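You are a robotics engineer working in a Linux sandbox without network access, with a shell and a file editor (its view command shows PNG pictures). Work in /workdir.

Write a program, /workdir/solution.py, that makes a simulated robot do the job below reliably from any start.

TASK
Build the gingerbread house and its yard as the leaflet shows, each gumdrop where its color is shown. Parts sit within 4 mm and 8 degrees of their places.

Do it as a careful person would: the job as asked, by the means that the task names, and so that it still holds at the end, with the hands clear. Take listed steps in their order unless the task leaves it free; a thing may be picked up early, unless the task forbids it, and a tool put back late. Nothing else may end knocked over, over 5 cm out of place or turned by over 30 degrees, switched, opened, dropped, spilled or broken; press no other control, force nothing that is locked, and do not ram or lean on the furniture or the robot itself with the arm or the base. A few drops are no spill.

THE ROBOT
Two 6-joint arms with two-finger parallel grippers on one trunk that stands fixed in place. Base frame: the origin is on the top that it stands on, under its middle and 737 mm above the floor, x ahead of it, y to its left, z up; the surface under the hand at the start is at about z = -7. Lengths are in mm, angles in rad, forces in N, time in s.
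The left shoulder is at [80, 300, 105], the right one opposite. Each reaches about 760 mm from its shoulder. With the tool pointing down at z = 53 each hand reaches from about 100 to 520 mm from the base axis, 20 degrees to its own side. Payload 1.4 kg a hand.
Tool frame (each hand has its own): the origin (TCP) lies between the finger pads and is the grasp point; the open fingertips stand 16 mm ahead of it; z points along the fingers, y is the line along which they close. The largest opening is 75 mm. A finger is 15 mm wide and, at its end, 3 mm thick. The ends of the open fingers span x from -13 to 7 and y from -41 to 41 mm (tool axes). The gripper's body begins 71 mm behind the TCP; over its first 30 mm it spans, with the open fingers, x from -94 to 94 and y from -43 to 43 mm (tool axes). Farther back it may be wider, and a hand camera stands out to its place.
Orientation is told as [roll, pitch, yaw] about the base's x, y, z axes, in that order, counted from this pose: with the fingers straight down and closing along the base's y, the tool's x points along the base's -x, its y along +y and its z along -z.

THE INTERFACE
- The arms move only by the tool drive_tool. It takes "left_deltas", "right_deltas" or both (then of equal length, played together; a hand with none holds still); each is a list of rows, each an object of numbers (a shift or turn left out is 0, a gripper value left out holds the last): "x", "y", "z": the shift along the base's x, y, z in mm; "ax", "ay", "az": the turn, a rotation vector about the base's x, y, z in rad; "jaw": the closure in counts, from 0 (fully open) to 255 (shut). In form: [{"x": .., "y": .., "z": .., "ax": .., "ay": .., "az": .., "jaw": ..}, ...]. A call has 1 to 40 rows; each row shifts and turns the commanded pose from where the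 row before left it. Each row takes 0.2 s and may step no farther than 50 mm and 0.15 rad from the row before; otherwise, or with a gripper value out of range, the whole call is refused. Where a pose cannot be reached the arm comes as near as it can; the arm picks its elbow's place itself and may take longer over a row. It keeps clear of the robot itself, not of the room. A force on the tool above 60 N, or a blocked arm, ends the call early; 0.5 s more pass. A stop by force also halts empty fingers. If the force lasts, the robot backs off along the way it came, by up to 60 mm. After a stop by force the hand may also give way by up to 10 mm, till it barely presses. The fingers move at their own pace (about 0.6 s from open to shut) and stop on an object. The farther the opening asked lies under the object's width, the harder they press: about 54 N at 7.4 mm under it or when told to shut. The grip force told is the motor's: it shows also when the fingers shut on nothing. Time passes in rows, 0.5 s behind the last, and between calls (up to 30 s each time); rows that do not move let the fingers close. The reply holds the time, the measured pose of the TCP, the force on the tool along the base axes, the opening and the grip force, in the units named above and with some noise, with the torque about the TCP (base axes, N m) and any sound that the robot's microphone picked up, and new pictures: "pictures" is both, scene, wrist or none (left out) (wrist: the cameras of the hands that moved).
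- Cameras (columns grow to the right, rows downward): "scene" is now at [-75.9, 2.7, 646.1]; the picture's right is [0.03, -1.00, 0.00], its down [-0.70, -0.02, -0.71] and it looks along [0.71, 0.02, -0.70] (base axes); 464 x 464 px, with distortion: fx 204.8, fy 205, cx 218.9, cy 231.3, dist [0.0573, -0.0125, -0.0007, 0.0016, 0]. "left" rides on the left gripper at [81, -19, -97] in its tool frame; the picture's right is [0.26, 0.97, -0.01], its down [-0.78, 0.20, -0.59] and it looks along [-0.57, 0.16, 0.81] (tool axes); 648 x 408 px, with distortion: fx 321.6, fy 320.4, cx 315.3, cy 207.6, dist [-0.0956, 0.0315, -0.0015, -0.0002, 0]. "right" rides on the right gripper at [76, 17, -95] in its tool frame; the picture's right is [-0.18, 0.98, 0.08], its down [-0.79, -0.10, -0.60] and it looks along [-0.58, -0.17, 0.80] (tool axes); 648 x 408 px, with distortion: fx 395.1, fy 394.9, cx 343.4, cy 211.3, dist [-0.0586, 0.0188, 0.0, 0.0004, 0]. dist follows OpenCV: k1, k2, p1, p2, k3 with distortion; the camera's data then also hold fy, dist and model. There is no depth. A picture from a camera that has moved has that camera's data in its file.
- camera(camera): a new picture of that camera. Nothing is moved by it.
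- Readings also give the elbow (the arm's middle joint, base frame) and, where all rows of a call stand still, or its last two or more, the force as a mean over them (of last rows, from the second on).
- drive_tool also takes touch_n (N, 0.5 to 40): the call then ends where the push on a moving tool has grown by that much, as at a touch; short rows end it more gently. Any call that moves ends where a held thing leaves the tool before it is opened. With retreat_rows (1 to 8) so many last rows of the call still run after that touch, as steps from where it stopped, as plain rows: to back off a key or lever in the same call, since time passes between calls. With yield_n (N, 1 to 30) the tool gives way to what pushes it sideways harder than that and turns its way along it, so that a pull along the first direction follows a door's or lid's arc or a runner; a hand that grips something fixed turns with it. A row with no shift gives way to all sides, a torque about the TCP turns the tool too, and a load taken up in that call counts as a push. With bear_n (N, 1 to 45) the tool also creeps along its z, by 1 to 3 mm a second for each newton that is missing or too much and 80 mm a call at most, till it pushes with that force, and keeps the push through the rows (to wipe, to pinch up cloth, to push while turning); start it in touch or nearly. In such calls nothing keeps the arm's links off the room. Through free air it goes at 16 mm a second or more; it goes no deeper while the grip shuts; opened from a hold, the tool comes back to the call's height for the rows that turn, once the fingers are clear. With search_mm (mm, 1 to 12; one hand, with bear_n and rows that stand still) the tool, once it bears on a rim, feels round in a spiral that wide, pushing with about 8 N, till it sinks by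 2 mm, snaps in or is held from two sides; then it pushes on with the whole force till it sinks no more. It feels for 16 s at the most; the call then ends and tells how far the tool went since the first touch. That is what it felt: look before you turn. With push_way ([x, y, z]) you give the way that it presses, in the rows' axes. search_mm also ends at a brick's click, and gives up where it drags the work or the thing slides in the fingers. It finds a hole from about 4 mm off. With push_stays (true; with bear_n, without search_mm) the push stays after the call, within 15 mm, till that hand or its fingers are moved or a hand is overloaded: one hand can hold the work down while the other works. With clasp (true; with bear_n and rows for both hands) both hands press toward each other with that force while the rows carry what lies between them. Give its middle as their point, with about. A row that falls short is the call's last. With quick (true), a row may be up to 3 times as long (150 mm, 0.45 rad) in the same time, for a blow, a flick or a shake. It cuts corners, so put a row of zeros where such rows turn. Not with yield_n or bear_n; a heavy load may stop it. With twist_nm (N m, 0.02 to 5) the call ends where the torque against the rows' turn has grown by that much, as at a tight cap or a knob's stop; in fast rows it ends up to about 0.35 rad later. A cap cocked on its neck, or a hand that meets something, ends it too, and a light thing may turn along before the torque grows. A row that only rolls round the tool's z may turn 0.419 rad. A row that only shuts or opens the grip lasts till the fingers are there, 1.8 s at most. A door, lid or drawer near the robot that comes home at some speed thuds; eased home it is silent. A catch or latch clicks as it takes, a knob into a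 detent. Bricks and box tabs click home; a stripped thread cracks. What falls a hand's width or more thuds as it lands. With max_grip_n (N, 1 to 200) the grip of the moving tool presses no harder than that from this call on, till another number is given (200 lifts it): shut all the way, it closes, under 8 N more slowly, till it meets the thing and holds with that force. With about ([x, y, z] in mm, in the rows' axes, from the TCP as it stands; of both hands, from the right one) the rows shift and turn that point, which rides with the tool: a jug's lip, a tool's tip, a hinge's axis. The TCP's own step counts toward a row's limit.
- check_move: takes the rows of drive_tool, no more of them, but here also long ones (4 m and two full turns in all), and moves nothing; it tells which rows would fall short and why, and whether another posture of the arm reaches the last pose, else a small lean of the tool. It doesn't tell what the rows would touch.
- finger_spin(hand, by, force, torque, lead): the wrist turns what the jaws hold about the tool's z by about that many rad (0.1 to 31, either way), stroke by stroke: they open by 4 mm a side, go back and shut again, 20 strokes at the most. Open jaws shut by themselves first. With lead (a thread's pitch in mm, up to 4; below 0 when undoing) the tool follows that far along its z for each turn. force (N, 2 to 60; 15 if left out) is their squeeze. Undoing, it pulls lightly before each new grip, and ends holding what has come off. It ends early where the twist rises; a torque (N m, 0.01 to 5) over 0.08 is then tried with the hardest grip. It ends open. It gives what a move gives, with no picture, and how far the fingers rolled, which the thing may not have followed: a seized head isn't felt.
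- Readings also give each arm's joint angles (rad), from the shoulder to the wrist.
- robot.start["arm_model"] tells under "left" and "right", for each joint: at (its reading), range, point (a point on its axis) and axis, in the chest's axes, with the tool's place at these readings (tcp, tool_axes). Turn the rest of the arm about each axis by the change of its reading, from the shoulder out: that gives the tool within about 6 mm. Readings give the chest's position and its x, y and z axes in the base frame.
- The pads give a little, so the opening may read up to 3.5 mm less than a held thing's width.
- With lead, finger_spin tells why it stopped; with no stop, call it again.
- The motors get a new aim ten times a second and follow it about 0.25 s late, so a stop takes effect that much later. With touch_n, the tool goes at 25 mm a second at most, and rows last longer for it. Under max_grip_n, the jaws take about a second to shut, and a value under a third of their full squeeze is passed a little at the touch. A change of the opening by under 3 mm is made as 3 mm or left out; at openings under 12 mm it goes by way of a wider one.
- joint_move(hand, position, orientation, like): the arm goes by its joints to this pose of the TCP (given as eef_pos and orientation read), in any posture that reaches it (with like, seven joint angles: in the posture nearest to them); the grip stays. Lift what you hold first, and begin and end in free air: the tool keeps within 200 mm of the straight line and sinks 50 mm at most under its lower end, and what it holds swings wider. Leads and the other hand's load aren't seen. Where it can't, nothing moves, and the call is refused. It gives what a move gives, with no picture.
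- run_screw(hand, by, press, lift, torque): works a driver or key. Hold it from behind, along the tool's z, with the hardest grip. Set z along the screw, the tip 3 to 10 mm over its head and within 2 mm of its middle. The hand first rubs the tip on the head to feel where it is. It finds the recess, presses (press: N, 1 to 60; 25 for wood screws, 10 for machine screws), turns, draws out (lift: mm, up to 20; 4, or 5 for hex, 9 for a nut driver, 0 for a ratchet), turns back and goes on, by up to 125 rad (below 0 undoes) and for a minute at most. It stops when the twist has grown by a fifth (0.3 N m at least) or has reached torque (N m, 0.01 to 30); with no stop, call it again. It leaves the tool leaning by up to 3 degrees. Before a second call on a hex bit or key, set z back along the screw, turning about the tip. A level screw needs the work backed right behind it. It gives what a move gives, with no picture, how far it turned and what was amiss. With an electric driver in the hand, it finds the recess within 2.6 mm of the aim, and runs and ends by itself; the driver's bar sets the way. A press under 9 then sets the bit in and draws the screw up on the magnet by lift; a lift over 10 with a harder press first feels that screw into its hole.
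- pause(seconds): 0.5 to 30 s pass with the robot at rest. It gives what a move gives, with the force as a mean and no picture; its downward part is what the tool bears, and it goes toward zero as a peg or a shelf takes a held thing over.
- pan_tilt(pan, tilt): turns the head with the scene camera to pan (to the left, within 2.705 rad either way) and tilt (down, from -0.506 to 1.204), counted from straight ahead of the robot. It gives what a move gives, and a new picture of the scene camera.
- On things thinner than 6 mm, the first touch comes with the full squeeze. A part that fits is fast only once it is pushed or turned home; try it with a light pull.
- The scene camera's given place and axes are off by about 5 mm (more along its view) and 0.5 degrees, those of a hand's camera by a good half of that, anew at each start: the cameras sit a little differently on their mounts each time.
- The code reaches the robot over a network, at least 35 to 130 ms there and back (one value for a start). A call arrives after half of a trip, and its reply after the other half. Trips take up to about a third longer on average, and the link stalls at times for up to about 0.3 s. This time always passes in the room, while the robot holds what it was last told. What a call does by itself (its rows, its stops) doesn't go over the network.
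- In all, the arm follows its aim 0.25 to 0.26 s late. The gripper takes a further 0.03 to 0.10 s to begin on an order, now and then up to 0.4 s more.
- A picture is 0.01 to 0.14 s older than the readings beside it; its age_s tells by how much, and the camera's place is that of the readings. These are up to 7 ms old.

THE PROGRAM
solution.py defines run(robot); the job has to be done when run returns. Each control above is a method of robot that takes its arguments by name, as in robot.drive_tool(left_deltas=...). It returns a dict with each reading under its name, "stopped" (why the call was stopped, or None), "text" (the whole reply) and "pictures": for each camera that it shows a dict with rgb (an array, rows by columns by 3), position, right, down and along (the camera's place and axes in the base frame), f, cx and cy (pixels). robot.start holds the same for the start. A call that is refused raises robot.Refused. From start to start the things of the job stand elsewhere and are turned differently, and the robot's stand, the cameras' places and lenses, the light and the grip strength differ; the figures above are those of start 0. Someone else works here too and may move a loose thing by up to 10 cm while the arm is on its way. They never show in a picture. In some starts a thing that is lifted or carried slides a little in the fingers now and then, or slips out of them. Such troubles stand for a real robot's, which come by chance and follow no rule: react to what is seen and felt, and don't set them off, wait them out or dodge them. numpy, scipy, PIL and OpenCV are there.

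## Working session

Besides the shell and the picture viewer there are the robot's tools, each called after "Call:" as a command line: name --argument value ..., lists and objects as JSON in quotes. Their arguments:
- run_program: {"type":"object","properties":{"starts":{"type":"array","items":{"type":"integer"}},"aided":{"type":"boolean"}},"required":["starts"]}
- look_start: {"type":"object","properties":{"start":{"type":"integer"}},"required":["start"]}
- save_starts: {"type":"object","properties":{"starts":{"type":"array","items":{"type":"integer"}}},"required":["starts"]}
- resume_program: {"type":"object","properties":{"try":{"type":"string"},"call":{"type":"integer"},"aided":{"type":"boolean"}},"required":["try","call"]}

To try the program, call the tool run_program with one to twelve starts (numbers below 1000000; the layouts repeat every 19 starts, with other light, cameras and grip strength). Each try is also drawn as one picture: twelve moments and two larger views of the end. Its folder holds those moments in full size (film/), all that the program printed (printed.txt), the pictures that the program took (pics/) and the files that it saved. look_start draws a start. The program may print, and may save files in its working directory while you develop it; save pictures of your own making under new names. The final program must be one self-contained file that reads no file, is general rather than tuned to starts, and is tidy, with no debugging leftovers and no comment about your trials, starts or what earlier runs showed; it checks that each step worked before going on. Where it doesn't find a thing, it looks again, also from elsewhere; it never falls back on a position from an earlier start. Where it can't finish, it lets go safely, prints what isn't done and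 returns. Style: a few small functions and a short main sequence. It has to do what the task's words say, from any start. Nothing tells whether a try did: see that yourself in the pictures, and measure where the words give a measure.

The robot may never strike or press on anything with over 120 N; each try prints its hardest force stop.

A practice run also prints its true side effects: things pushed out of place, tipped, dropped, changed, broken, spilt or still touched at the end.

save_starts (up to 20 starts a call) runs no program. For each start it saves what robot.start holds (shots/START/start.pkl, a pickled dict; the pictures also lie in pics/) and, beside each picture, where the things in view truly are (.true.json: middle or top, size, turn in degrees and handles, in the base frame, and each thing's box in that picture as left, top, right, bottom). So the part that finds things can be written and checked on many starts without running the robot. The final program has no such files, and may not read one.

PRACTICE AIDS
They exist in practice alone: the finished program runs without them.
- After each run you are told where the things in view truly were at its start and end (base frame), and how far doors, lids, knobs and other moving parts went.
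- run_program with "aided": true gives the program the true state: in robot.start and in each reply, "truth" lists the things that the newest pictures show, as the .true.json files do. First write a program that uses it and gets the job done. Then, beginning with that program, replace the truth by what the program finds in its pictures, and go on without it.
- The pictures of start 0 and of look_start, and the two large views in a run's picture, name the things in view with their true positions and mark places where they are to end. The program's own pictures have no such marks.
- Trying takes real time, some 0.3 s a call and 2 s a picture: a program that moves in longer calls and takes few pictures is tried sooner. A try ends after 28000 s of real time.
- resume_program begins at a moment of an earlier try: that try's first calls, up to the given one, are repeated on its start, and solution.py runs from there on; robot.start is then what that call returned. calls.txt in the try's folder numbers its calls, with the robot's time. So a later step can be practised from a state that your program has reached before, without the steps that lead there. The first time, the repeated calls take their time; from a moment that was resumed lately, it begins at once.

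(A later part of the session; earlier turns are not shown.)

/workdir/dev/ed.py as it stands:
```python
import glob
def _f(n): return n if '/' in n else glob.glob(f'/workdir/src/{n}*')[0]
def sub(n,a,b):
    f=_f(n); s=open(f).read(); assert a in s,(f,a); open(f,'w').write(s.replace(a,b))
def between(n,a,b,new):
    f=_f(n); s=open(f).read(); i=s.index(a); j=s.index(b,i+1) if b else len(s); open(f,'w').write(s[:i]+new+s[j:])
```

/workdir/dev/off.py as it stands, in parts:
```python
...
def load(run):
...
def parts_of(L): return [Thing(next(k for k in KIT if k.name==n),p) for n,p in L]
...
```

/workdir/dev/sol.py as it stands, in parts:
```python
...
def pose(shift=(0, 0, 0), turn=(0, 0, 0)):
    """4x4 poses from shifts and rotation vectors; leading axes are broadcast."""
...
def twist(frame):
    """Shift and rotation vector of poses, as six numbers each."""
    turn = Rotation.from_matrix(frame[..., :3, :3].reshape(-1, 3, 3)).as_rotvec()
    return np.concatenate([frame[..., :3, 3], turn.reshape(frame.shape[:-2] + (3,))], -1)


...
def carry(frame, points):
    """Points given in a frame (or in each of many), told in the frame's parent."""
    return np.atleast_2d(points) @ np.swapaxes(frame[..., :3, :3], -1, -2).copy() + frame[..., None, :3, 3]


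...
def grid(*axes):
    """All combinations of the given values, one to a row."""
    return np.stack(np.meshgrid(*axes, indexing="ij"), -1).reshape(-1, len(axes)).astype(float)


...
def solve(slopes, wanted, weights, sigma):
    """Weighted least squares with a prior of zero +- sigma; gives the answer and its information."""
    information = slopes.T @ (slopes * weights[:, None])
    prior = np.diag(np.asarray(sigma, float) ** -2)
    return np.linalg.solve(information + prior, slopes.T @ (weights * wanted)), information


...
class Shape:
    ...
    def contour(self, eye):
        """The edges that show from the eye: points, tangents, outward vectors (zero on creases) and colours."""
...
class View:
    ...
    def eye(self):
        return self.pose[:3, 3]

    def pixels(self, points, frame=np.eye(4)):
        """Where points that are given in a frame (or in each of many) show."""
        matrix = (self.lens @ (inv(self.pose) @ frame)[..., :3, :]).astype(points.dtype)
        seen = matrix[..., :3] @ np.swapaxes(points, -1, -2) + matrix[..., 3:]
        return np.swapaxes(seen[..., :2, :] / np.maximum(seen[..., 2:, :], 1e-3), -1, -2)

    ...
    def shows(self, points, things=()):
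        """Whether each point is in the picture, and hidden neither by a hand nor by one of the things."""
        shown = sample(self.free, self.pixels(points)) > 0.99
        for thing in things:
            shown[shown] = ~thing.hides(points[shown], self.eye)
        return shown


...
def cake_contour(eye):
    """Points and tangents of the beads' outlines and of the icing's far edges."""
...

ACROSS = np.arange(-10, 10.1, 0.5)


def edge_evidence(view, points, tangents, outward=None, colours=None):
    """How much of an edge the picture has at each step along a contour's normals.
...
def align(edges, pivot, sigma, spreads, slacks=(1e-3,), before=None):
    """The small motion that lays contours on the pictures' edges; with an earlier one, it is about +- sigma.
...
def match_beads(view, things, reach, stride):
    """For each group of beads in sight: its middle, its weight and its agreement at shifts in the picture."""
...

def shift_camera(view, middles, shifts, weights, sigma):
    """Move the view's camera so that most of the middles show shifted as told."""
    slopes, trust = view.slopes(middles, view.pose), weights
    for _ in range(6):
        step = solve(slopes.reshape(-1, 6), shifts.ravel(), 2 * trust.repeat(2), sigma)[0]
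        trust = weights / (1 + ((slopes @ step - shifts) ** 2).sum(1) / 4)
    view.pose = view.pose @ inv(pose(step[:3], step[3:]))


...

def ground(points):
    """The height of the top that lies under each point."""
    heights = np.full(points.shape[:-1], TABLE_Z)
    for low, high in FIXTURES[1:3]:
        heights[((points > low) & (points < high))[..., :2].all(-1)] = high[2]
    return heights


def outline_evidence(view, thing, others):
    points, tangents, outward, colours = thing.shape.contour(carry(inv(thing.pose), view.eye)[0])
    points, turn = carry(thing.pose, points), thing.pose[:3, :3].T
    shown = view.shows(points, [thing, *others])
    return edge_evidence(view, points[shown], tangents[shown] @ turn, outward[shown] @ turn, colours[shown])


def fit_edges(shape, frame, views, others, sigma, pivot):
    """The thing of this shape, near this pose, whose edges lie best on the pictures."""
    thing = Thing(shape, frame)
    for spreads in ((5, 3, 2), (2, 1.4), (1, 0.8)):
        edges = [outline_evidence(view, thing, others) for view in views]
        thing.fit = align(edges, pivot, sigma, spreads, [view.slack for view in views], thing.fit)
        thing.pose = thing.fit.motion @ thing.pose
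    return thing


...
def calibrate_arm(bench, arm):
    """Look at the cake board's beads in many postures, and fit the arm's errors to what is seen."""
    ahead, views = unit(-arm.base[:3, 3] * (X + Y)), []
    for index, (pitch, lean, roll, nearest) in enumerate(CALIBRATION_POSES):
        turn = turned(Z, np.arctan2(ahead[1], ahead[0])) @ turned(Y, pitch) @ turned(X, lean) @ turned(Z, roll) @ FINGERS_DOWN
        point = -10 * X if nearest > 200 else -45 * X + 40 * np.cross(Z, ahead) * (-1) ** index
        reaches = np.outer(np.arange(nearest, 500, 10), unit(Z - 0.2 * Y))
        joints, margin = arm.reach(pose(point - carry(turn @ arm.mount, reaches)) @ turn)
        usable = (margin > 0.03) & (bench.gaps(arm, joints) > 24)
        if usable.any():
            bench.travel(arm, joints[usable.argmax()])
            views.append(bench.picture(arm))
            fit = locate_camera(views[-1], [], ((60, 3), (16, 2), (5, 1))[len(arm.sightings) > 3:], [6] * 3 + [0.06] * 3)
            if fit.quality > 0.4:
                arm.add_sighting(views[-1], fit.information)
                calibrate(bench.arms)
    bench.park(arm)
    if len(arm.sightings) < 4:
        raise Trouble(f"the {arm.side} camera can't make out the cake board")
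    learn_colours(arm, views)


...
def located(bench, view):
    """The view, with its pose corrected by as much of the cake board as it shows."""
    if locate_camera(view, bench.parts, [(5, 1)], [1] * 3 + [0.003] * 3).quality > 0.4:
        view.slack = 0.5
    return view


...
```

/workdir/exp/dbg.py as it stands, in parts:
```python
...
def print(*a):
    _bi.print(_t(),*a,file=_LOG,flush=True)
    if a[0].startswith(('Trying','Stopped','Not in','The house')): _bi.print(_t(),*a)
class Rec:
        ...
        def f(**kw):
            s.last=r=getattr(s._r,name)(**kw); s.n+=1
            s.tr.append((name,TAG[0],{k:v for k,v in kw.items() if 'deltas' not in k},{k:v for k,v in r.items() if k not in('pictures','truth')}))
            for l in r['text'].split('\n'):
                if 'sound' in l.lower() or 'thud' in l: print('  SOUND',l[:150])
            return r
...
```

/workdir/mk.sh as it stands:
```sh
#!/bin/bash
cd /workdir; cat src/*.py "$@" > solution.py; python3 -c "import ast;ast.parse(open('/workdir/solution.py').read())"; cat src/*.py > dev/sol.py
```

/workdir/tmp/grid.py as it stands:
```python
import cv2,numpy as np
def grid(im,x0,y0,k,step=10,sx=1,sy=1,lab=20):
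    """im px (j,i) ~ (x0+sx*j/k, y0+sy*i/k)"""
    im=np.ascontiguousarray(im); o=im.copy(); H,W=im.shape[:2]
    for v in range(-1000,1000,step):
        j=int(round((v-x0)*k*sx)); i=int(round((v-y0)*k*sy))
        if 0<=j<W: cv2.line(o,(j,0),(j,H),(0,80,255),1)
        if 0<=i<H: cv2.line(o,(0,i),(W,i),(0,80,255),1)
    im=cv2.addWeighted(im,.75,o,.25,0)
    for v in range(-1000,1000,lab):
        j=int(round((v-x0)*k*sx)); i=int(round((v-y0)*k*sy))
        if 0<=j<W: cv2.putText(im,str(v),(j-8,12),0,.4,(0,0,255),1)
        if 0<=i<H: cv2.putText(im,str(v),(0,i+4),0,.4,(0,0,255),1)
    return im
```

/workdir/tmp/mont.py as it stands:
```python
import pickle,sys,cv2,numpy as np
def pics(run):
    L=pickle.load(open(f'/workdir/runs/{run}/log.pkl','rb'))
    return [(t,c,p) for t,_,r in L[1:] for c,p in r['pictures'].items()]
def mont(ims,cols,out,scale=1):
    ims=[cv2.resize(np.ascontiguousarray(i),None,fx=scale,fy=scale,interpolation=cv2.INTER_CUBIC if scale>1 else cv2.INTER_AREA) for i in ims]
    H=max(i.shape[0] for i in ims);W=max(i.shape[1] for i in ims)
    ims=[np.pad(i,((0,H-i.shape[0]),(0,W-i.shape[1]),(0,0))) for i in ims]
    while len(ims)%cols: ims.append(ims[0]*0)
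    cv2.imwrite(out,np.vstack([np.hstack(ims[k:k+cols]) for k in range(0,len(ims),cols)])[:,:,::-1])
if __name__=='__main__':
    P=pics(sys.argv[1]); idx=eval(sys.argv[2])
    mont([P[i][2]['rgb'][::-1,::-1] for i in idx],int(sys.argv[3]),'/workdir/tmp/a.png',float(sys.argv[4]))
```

View /workdir/tmp/a.png

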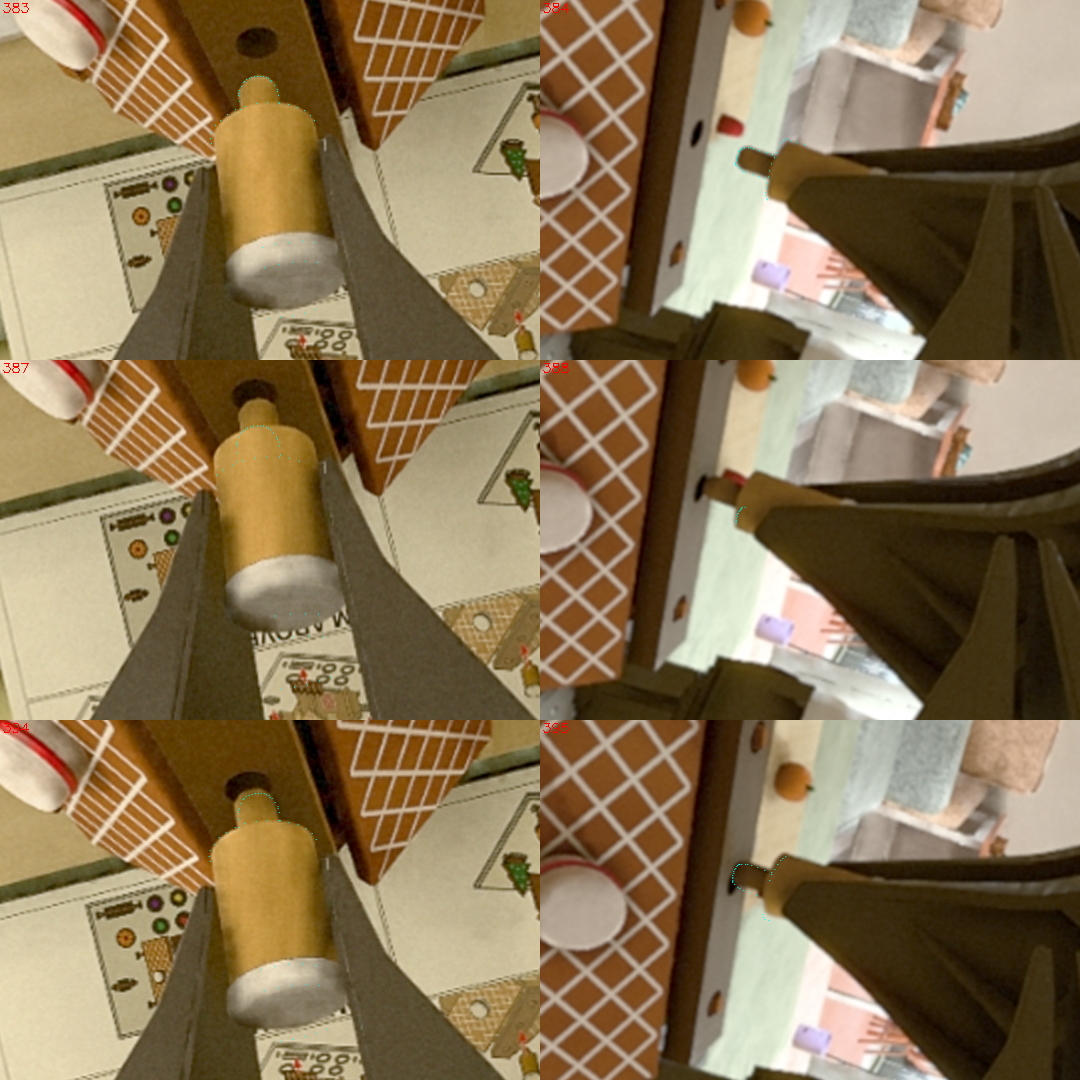

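```bash
cd /workdir && export OMP_NUM_THREADS=1; sed -n 40,85p src/30_cake.py; cat tmp/pl.sh; cat $(grep -o 'tmp/[a-z0-9]*\.py' tmp/pl.sh | head -1); grep -n "^def " src/10_geom.py
```

```text
        low, high = beads.min(0) - 12, beads.max(0) + 12
        points = grid(np.arange(low[0], high[0], 2), np.arange(low[1], high[1], 2), [0])
        gaps = norm(points[:, None, :2] - beads[:, :2], axis=2)
        points, gaps = points[gaps.min(1) < 12], gaps[gaps.min(1) < 12]
        shade = 1 - 0.7 * np.tanh(0.5 * np.exp(-gaps ** 2 / 50).sum(1))
        heights = bead_heights(beads, points, eye)
        yield points, np.where(heights > 0, 0.25 + 0.7 * heights ** 2, shade)


def cake_contour(eye):
    """Points and tangents of the beads' outlines and of the icing's far edges."""
    found = []
    angles = np.arange(10)[:, None] * np.pi / 5
    for beads in BEADS:
        radii = beads[:, None, [3, 3, 4]]
        way = unit((eye - beads[:, None, :3]) / radii)
        across = unit(np.cross(way, (0.3, 0.1, 0)))
        rim = across * np.cos(angles) + np.cross(way, across) * np.sin(angles)
        edge = np.concatenate([beads[:, None, :3] + rim * radii, np.cross(way, rim) * radii], 2).reshape(-1, 6)
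        found.append(edge[(edge[:, 2] > 0.7) & (bead_heights(beads, edge[:, :3], eye) == 0)])
    corners = np.pad(rectangle(0, 0, *ICING_HALF), ((0, 0), (0, 1)))
    for start, end in zip(corners, np.roll(corners, -1, 0)):
        if np.cross(end - start, eye - start)[2] > 0:
            found.append(table(np.linspace(start, end, 62)[1:-1], end - start))
    found = np.vstack(found)
    return found[:, :3], unit(found[:, 3:])


def find_cake(view):
    """The cake board's rough pose in the base frame: a rectangle that is bluer than the wood round it."""
    blueness = view.log[..., 2] - view.log[..., 0]
    spots = grid(np.arange(-300, 301, 2), np.arange(-360, 361, 2), [0])
    best = (0, None)
    for yaw in np.radians(np.arange(-20, 21)):
        frame = pose((320, 0, 13), yaw * Z)
        top = sample(blueness, view.pixels(spots, frame)).reshape(301, 361)
        rises = [cv2.blur((np.roll(top, -2, axis) - np.roll(top, 2, axis)).clip(-0.3, 0.3), size)
                 for axis, size in enumerate([(121, 1), (1, 101)])]
        for scale in np.arange(0.94, 1.07, 0.015):
            halves = np.int32((np.add(ICING_HALF, 5) * scale / 2).round())
            score = sum(np.roll(rises[i], halves[i], i) - np.roll(rises[i], -halves[i], i) for i in (0, 1))
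            if score.max() > best[0]:
                best = (score.max(), frame @ pose(spots[score.argmax()]))
    return best[1]


export OMP_NUM_THREADS=1; python3 tmp/t12.py 015_start{39,40,42,43} 016_start{45,48,49,50,51} > tmp/o1 2>&1 & python3 tmp/t12.py 016_start{52,53,54,56} 013_start{0,22,6,9,36,8} > tmp/o2 2>&1; wait; cat tmp/o1 tmp/o2
import sys; sys.path[:0]=['dev','tmp']
from ref import *
for run in sys.argv[1:] or RUNS+OLD:
    B,S,V=load(run); B.parts=reference(run,B,S,None); B.avoided=[]; left=list(B.parts); out=[]; t0=time.time()
    for kind,goal in [(x.kind,x.goal) for x in places((RED,GREEN,YELLOW,PURPLE))]:
        p=min((x for x in left if x.shape is kind),key=lambda x:x.middle[0]); left.remove(p); s=kind.name[:3]+'_'*int(tilt(p)>60)
        for k in range(4):
            try: l=plan_move(B,p,goal)
            except Trouble: s+='**'; break
            s+=f"{l.arm.side[0].upper()}{l.cost:.1f}"
            if norm(l.end[:3,3]-goal[:3,3])<1: break
            p.pose=l.end if l.end[2,2]>.99 else pose(l.end[:3,3]-4*Z)
        if k or '*' in s or l.cost>1.5: out.append(s)
        p.pose=goal
    print(run[4:],f'{time.time()-t0:.0f}s',*out,flush=True)
3:def pose(shift=(0, 0, 0), turn=(0, 0, 0)):
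12:def turned(axis, angle):
18:def sized(frames, factor):
25:def twist(frame):
31:def step_between(start, end):
38:def stepped(start, step):
44:def carry(frame, points):
49:def unit(vectors):
53:def grid(*axes):
58:def sample(image, pixels):
67:def solve(slopes, wanted, weights, sigma):
74:def cheapest(costs, surcharge):
87:def barred(condition):
105:def link_frames(joints):
114:def joint_angles(tool):
133:def sag(joints):
```

```bash
cd /workdir && export OMP_NUM_THREADS=1; PYTHONPATH=dev python3 - <<'E'
from ed import *
between('40','def shift_camera',None,'''def shift_camera(view, middles, shifts, weights, sigma, pivot):
    """Move the view's camera so that most of the middles show shifted as told."""
    slopes, trust = view.slopes(middles, pivot), weights
    for _ in range(6):
        step = solve(slopes.reshape(-1, 6), shifts.ravel(), 2 * trust.repeat(2), sigma)[0]
        trust = weights / (1 + ((slopes @ step - shifts) ** 2).sum(1) / 4)
    view.pose = pivot @ inv(pivot @ pose(step[:3], step[3:])) @ view.pose


def locate_camera(view, things, searches, sigma, pivot):
    """Correct the view's pose by the beads that it shows, by about +- sigma in the pivot's frame."""
    for reach, stride in searches:
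        matches = match_beads(view, things, reach, stride)
        if matches:
            shifts, middles, weights, agreement = matches
            if reach > 30:
                side = 2 * reach // stride + 1
                near = [cv2.dilate(row.reshape(side, side), np.ones((3, 3))).ravel() for row in agreement]
                agreement[:] = weights @ (near + 0.3 * agreement) / weights.sum()
            shift_camera(view, middles, shifts[agreement.argmax(1)], weights * agreement.max(1).clip(0) ** 2, sigma, pivot)
    for spreads in ((2, 1.4, 1), (1, 0.8)):
        points, tangents = cake_contour(view.eye)
        shown = view.shows(points, things)
        fit = align([edge_evidence(view, points[shown], tangents[shown])], pivot, sigma, spreads)
        view.pose = inv(fit.motion) @ view.pose
    return fit


''')
sub('40','ACROSS = np.arange(-10, 10.1, 0.5)\n','ACROSS = np.arange(-10, 10.1, 0.5)\n# Ever finer searches for the beads: reach and stride in pixels.\nBEAD_SEARCHES = ((60, 3), (16, 2), (5, 1))\n')
sub('65','((60, 3), (16, 2), (5, 1))[len(arm.sightings) > 3:], [6] * 3 + [0.06] * 3)','BEAD_SEARCHES[len(arm.sightings) > 3:], [6] * 3 + [0.06] * 3, views[-1].pose)')
sub('65','[(5, 1)], [1] * 3 + [0.003] * 3)','BEAD_SEARCHES[2:], [1] * 3 + [0.003] * 3, view.pose)')
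E
./mk.sh exp/dbg.py; cat > tmp/t43.py <<'E'
import sys; sys.path[:0]=['dev','tmp']
from off import *
for run in sys.argv[1:]:
    B,S,V=load(run); print(run); n=0
    for i,s in enumerate(S):
        if s['tag'] in('cake','survey'): continue
        v=V(i); P=parts_of(s['parts']); pts,_=cake_contour(v.eye); sh=v.shows(pts,P).sum()
        if s['tag']!='check' and not (s['call'] in (894,896,924,926,928,871,885) and '43' in run): continue
        r=v.pose; out=[]
        for se in (BEAD_SEARCHES[2:],BEAD_SEARCHES[1:],BEAD_SEARCHES):
            v.pose=r; f=locate_camera(v,P,se,(8,8,.5,.002,.002,.06),np.eye(4)); t=twist(r@inv(v.pose))
            out.append('%5.1f %5.1f %5.1f q%.2f |'%(t[0],t[1],np.degrees(t[5]),f.quality))
        print('  ',s['call'],s['side'][0],'%4d'%sh,*out)
E
python3 tmp/t43.py 030_start{43,22} > tmp/o1 2>&1 & python3 tmp/t43.py 030_start48 028_start39 > tmp/o2 2>&1; wait; cat tmp/o1 tmp/o2
```

```text
030_start43
   832 l  595   2.2   0.7   0.5 q0.54 |   2.2   0.7   0.5 q0.53 |   2.2   0.9   0.5 q0.53 |
   834 l  338   3.3   1.7   0.6 q0.50 |   3.3   1.8   0.6 q0.48 |   3.3   1.8   0.6 q0.49 |
   837 r  693   2.9   2.2   0.8 q0.62 |   9.3   9.4   0.7 q0.39 |   8.6   9.3   1.3 q0.39 |
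   839 r  315   2.6   1.8   0.6 q0.62 |   0.5   4.4   2.2 q0.46 |   0.0   5.8   3.2 q0.45 |
   871 l  566  -2.8   2.6  -2.6 q0.40 |  -4.1   2.7  -3.4 q0.47 |  -4.1   2.5  -3.3 q0.50 |
   885 l  567  -3.8   3.2  -2.8 q0.49 |  -4.0   3.4  -3.0 q0.47 |  -4.0   3.0  -2.9 q0.48 |
   894 r  152  -0.3   1.5  -1.1 q0.25 |  -8.7   6.0  -0.4 q0.33 |  -3.1   6.9  -4.8 q0.37 |
   896 r  136  -3.0   1.7  -0.2 q0.27 |  -3.5   6.6  -0.2 q0.39 |  -3.4   6.7  -0.2 q0.38 |
   924 r  190  -0.5   3.4   0.3 q0.29 |   0.5   4.5  -0.5 q0.31 |  -6.5  13.4   0.2 q0.27 |
   926 r  325  -1.3   1.4  -2.1 q0.23 |   5.1   0.7   3.0 q0.26 |  19.0   0.9  -0.3 q0.33 |
   928 r  159   1.2   0.3   1.0 q0.31 |  11.4   5.1  -3.5 q0.35 |  17.2   1.5   0.9 q0.39 |
030_start22
   923 r  676   0.5  -0.6  -0.1 q0.66 |   3.8  -2.3  -2.8 q0.45 |   3.9  -3.6  -2.7 q0.44 |
   926 r  284   0.7  -0.2   0.2 q0.66 |   0.7  -0.2   0.2 q0.65 |   0.7  -0.2   0.2 q0.65 |
   928 r  548   1.0   0.1  -0.1 q0.70 |   7.4   7.2   0.0 q0.38 |   7.3   6.9   0.2 q0.37 |
   930 r  283   0.3  -1.2  -0.0 q0.63 |  -5.4   6.5  -1.4 q0.41 |  -5.2   6.4  -1.4 q0.42 |
030_start48
   1025 l  755   0.9  -0.5   0.3 q0.58 |   2.0  -3.5  -1.8 q0.41 |   2.3  -3.2  -1.5 q0.40 |
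   1027 l  188   0.9  -0.3  -0.0 q0.54 |   0.9  -0.3   0.0 q0.52 |   1.0  -0.3  -0.0 q0.52 |
   1030 r  639  -0.1  -0.2  -0.1 q0.58 |   7.6   8.0   0.5 q0.37 |   7.4   7.6   0.5 q0.38 |
   1032 r  264  -1.0   0.2   0.0 q0.53 |  -5.3   3.9   3.6 q0.39 |   3.0   8.5  -0.4 q0.39 |
028_start39
   884 l  615  -0.0  -1.1   0.1 q0.64 |   1.3  -5.3  -2.3 q0.45 |   1.3  -5.3  -2.3 q0.45 |
   886 l  210   0.4  -1.2   0.3 q0.64 |   0.4  -1.2   0.3 q0.65 |   0.4  -1.1   0.3 q0.64 |
   889 r  727   0.4   0.1   0.3 q0.55 |   6.0   6.0  -0.3 q0.34 |   6.3   6.8  -0.3 q0.35 |
   891 r  482   1.1   3.3   0.0 q0.36 |  -0.9   7.2  -0.5 q0.29 |  -1.7   6.3  -0.8 q0.28 |
```

```bash
cd /workdir && export OMP_NUM_THREADS=1; cat > tmp/t44.py <<'E'
import sys; sys.path[:0]=['dev','tmp']
from off import *
for run in sys.argv[1:]:
    B,S,V=load(run); R=[]
    for i,s in enumerate(S):
        if not s['tag'].startswith(('put','check')): continue
        v=V(i); P=parts_of(s['parts']); r=v.pose; o=[]
        for se in (BEAD_SEARCHES[2:],()):
            v.pose=r; f=locate_camera(v,P,se,[1]*3+[.003]*3,r); o.append((f.quality,carry(v.pose@inv(r),[[0,0,0]])[0]))
        R.append((s['call'],o[0][0],o[1][0],norm(o[0][1]),norm(o[1][1]),norm(o[0][1]-o[1][1])))
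    R=np.array(R); print(run,len(R),R[:,1:].mean(0)); print(R[R[:,5]>1.2])
E
python3 tmp/t44.py 030_start22 028_start45 > tmp/o1 2>&1 & python3 tmp/t44.py 030_start48 028_start39 > tmp/o2 2>&1; wait; cat tmp/o1 tmp/o2
```

```text
030_start22 134 [0.54 0.54 0.85 0.8  0.11]
[[180.     0.46   0.45   2.12   1.03   1.29]]
028_start45 100 [0.58 0.57 0.98 0.81 0.34]
[[413.     0.44   0.43   1.96   0.97   1.54]
 [420.     0.41   0.43   1.58   0.79   1.34]
 [430.     0.45   0.43   1.89   0.76   1.58]
 [571.     0.6    0.49   3.58   1.53   5.11]
 [575.     0.61   0.43   3.6    0.9    4.47]
 [582.     0.62   0.45   3.51   1.07   4.57]
 [592.     0.62   0.45   3.64   1.29   4.92]
 [661.     0.58   0.46   2.59   0.7    2.41]
 [665.     0.6    0.42   2.43   0.91   2.1 ]]
030_start48 151 [0.54 0.54 0.87 0.83 0.1 ]
[[916.     0.39   0.45   0.42   0.97   1.21]]
028_start39 122 [0.55 0.55 0.81 0.74 0.15]
[[724.     0.54   0.37   2.57   1.65   3.23]]
```

```bash
cd /workdir && export OMP_NUM_THREADS=1; PYTHONPATH=dev python3 - <<'E'
from ed import *
between('45','def outline_evidence','def fit_edges','''def outline(view, thing, others):
    """Points, tangents, outward vectors and colours of those edges of a thing that show in a view."""
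    points, tangents, outward, colours = thing.shape.contour(carry(inv(thing.pose), view.eye)[0])
    points, turn = carry(thing.pose, points), thing.pose[:3, :3].T
    shown = view.shows(points, [thing, *others])
    return points[shown], tangents[shown] @ turn, outward[shown] @ turn, colours[shown]


def cake_shift(view, things, starts):
    """How the cake board and what stands on it have slid: the best of the fits that begin at these shifts."""
    def slid(shift):
        for spreads in SPREADS:
            edges = edge_evidence(view, carry(shift, points), tangents @ shift[:3, :3].T)
            fit = align([edges], np.eye(4), (8, 8, 0.5, 0.002, 0.002, 0.06), spreads)
            shift = fit.motion @ shift
        return fit.quality, twist(shift) * (1, 1, 0, 0, 0, 1)

    lines = np.hstack(cake_contour(view.eye))
    lines = [lines[view.shows(lines[:, :3], things)]]
    lines += [np.hstack(outline(view, thing, things)[:2])[::3] for thing in things if ground(thing.middle) == 0]
    points, tangents = np.hsplit(np.vstack(lines), 2)
    return max(map(slid, starts), key=lambda found: found[0])


''')
sub('45','for spreads in ((5, 3, 2), (2, 1.4), (1, 0.8)):','for spreads in SPREADS:')
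sub('45','outline_evidence(view, thing, others) for','edge_evidence(view, *outline(view, thing, others)) for')
sub('45','\n\n\ndef ground','\nSPREADS = ((5, 3, 2), (2, 1.4), (1, 0.8))\n\n\ndef ground')
E
./mk.sh exp/dbg.py; cat > tmp/t43.py <<'E'
import sys; sys.path[:0]=['dev','tmp']
from off import *
G=grid(*[np.arange(-16,17,8)]*2,[0],[0],[0],(-.07,0,.07)); G=pose(G[:,:3],G[:,3:])
for run in sys.argv[1:]:
    B,S,V=load(run); print(run); n=0
    for i,s in enumerate(S):
        if s['tag']!='check' and not (s['call'] in (894,896,924,926,928,871,885) and '43' in run): continue
        v=V(i); P=parts_of(s['parts']); out=[]; t0=time.time()
        for st in ([np.eye(4)],G):
            q,t=cake_shift(v,P,st)
            out.append('%5.1f %5.1f %5.1f q%.2f |'%(t[0],t[1],np.degrees(t[5]),q))
        v.pose=inv(pose((11,-13,0),.05*Z))@v.pose
        for st in ([np.eye(4)],G):
            q,t=cake_shift(v,P,st)
            out.append('%5.1f %5.1f %5.1f q%.2f |'%(t[0],t[1],np.degrees(t[5]),q))
        print('  ',s['call'],s['side'][0],*out,'%.1fs'%(time.time()-t0))
E
python3 tmp/t43.py 030_start43 > tmp/o1 2>&1 & python3 tmp/t43.py 030_start{22,48} 028_start39 > tmp/o2 2>&1; wait; cat tmp/o1 tmp/o2
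```

```text
030_start43
   832 l   2.3   0.5   0.7 q0.52 |   2.3   0.5   0.7 q0.52 |  -1.1   0.9  -0.8 q0.31 |  -8.0  13.9  -2.2 q0.52 | 3.2s
   834 l   3.0   1.0   0.6 q0.51 |   3.0   1.0   0.6 q0.51 |  -1.8  -1.0  -0.7 q0.32 |  -7.3  14.4  -2.2 q0.50 | 2.2s
   837 r   2.8   2.3   0.8 q0.59 |   2.8   2.3   0.8 q0.59 |  -0.6  -0.7  -0.7 q0.32 |  -7.4  15.8  -1.9 q0.58 | 2.7s
   839 r   1.9   2.2   0.9 q0.57 |   1.9   2.2   0.9 q0.57 |  -2.0   2.6  -0.3 q0.30 |  -7.9  15.4  -2.1 q0.56 | 1.9s
   871 l  -0.9   0.3  -1.2 q0.35 |  -5.3   1.4  -3.9 q0.42 |   0.8  -0.8   1.3 q0.28 | -14.6  16.4  -5.2 q0.38 | 2.4s
   885 l  -2.7  -0.9  -1.6 q0.38 |  -5.2   2.1  -3.6 q0.44 |  -1.9  -1.6  -0.1 q0.28 | -14.7  16.7  -5.6 q0.43 | 2.3s
   894 r  -0.3   0.6  -0.6 q0.27 |  -1.2  -0.1  -3.1 q0.38 |  -1.3   0.1   0.8 q0.19 | -16.0  16.2  -4.4 q0.34 | 1.1s
   896 r  -0.1   1.2  -0.6 q0.28 |  -8.5   1.2   3.1 q0.34 |  -0.2   0.3   0.3 q0.16 | -15.0  18.3  -5.1 q0.34 | 1.3s
   924 r  -1.3   0.5  -0.0 q0.34 |  -1.6   5.5  -4.4 q0.44 |  -0.5  -0.0   0.8 q0.23 | -15.1  16.9  -5.4 q0.33 | 2.0s
   926 r  -0.1   0.4   1.0 q0.31 |  14.7  -0.8   3.3 q0.52 |  -1.0   1.0   0.7 q0.29 |   2.1  13.4   0.1 q0.41 | 2.0s
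   928 r   0.7   0.7   0.2 q0.38 |  14.4  -0.2   3.7 q0.46 |  -1.1  -0.3   1.2 q0.34 |   0.6  14.6   0.3 q0.46 | 1.6s
030_start22
   923 r   0.5  -0.2   0.0 q0.66 |   0.5  -0.2   0.0 q0.66 |  -1.6   2.3  -0.4 q0.37 |  -9.8  13.2  -2.9 q0.65 | 3.2s
   926 r   0.6   0.0   0.0 q0.65 |   0.6   0.0   0.0 q0.65 |  -0.3   0.3   0.1 q0.33 | -10.5  14.7  -3.9 q0.49 | 1.9s
   928 r   1.2   0.5  -0.2 q0.67 |   1.2   0.5  -0.2 q0.67 |   1.1   0.8  -0.8 q0.32 |  -9.2  14.0  -3.1 q0.64 | 2.7s
   930 r  -0.3  -0.9   0.1 q0.61 |  -0.3  -0.9   0.1 q0.61 |  -2.6   2.3  -0.3 q0.30 | -10.7  12.5  -2.8 q0.61 | 2.3s
030_start48
   1025 l   0.9  -0.5   0.2 q0.56 |   0.9  -0.5   0.2 q0.56 |  -0.8   3.0   0.4 q0.28 |  -9.4  13.0  -2.6 q0.55 | 2.9s
   1027 l   0.1  -0.7  -0.3 q0.51 |   0.1  -0.7  -0.3 q0.51 |  -2.4  -1.2  -0.7 q0.29 | -10.7  14.5  -4.1 q0.39 | 1.3s
   1030 r   0.2   0.1  -0.1 q0.58 |   0.2   0.1  -0.1 q0.58 |  -1.4  -0.4  -0.7 q0.33 | -10.1  13.7  -3.0 q0.55 | 3.0s
   1032 r  -1.1   1.3   0.2 q0.59 |  -1.1   1.3   0.2 q0.59 |   0.7  -2.8  -1.8 q0.27 | -11.3  14.6  -2.6 q0.57 | 2.4s
028_start39
   884 l  -0.1  -1.1   0.0 q0.64 |  -0.1  -1.1   0.0 q0.64 |  -1.7   3.0   0.0 q0.36 | -10.4  12.4  -2.8 q0.63 | 2.4s
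   886 l  -0.5  -1.7  -0.1 q0.59 |  -0.5  -1.7  -0.1 q0.59 |  -2.3  -0.6  -1.2 q0.33 | -11.4  11.6  -3.1 q0.57 | 1.9s
   889 r   0.5   0.3   0.3 q0.58 |   0.5   0.3   0.3 q0.58 |  -0.7   0.4  -0.7 q0.28 |  -9.9  13.6  -2.6 q0.56 | 3.1s
   891 r   0.7  -0.2   0.4 q0.54 |   0.7  -0.2   0.4 q0.54 |  -3.9   2.8  -0.6 q0.28 |  -9.7  13.4  -2.6 q0.52 | 2.7s
```

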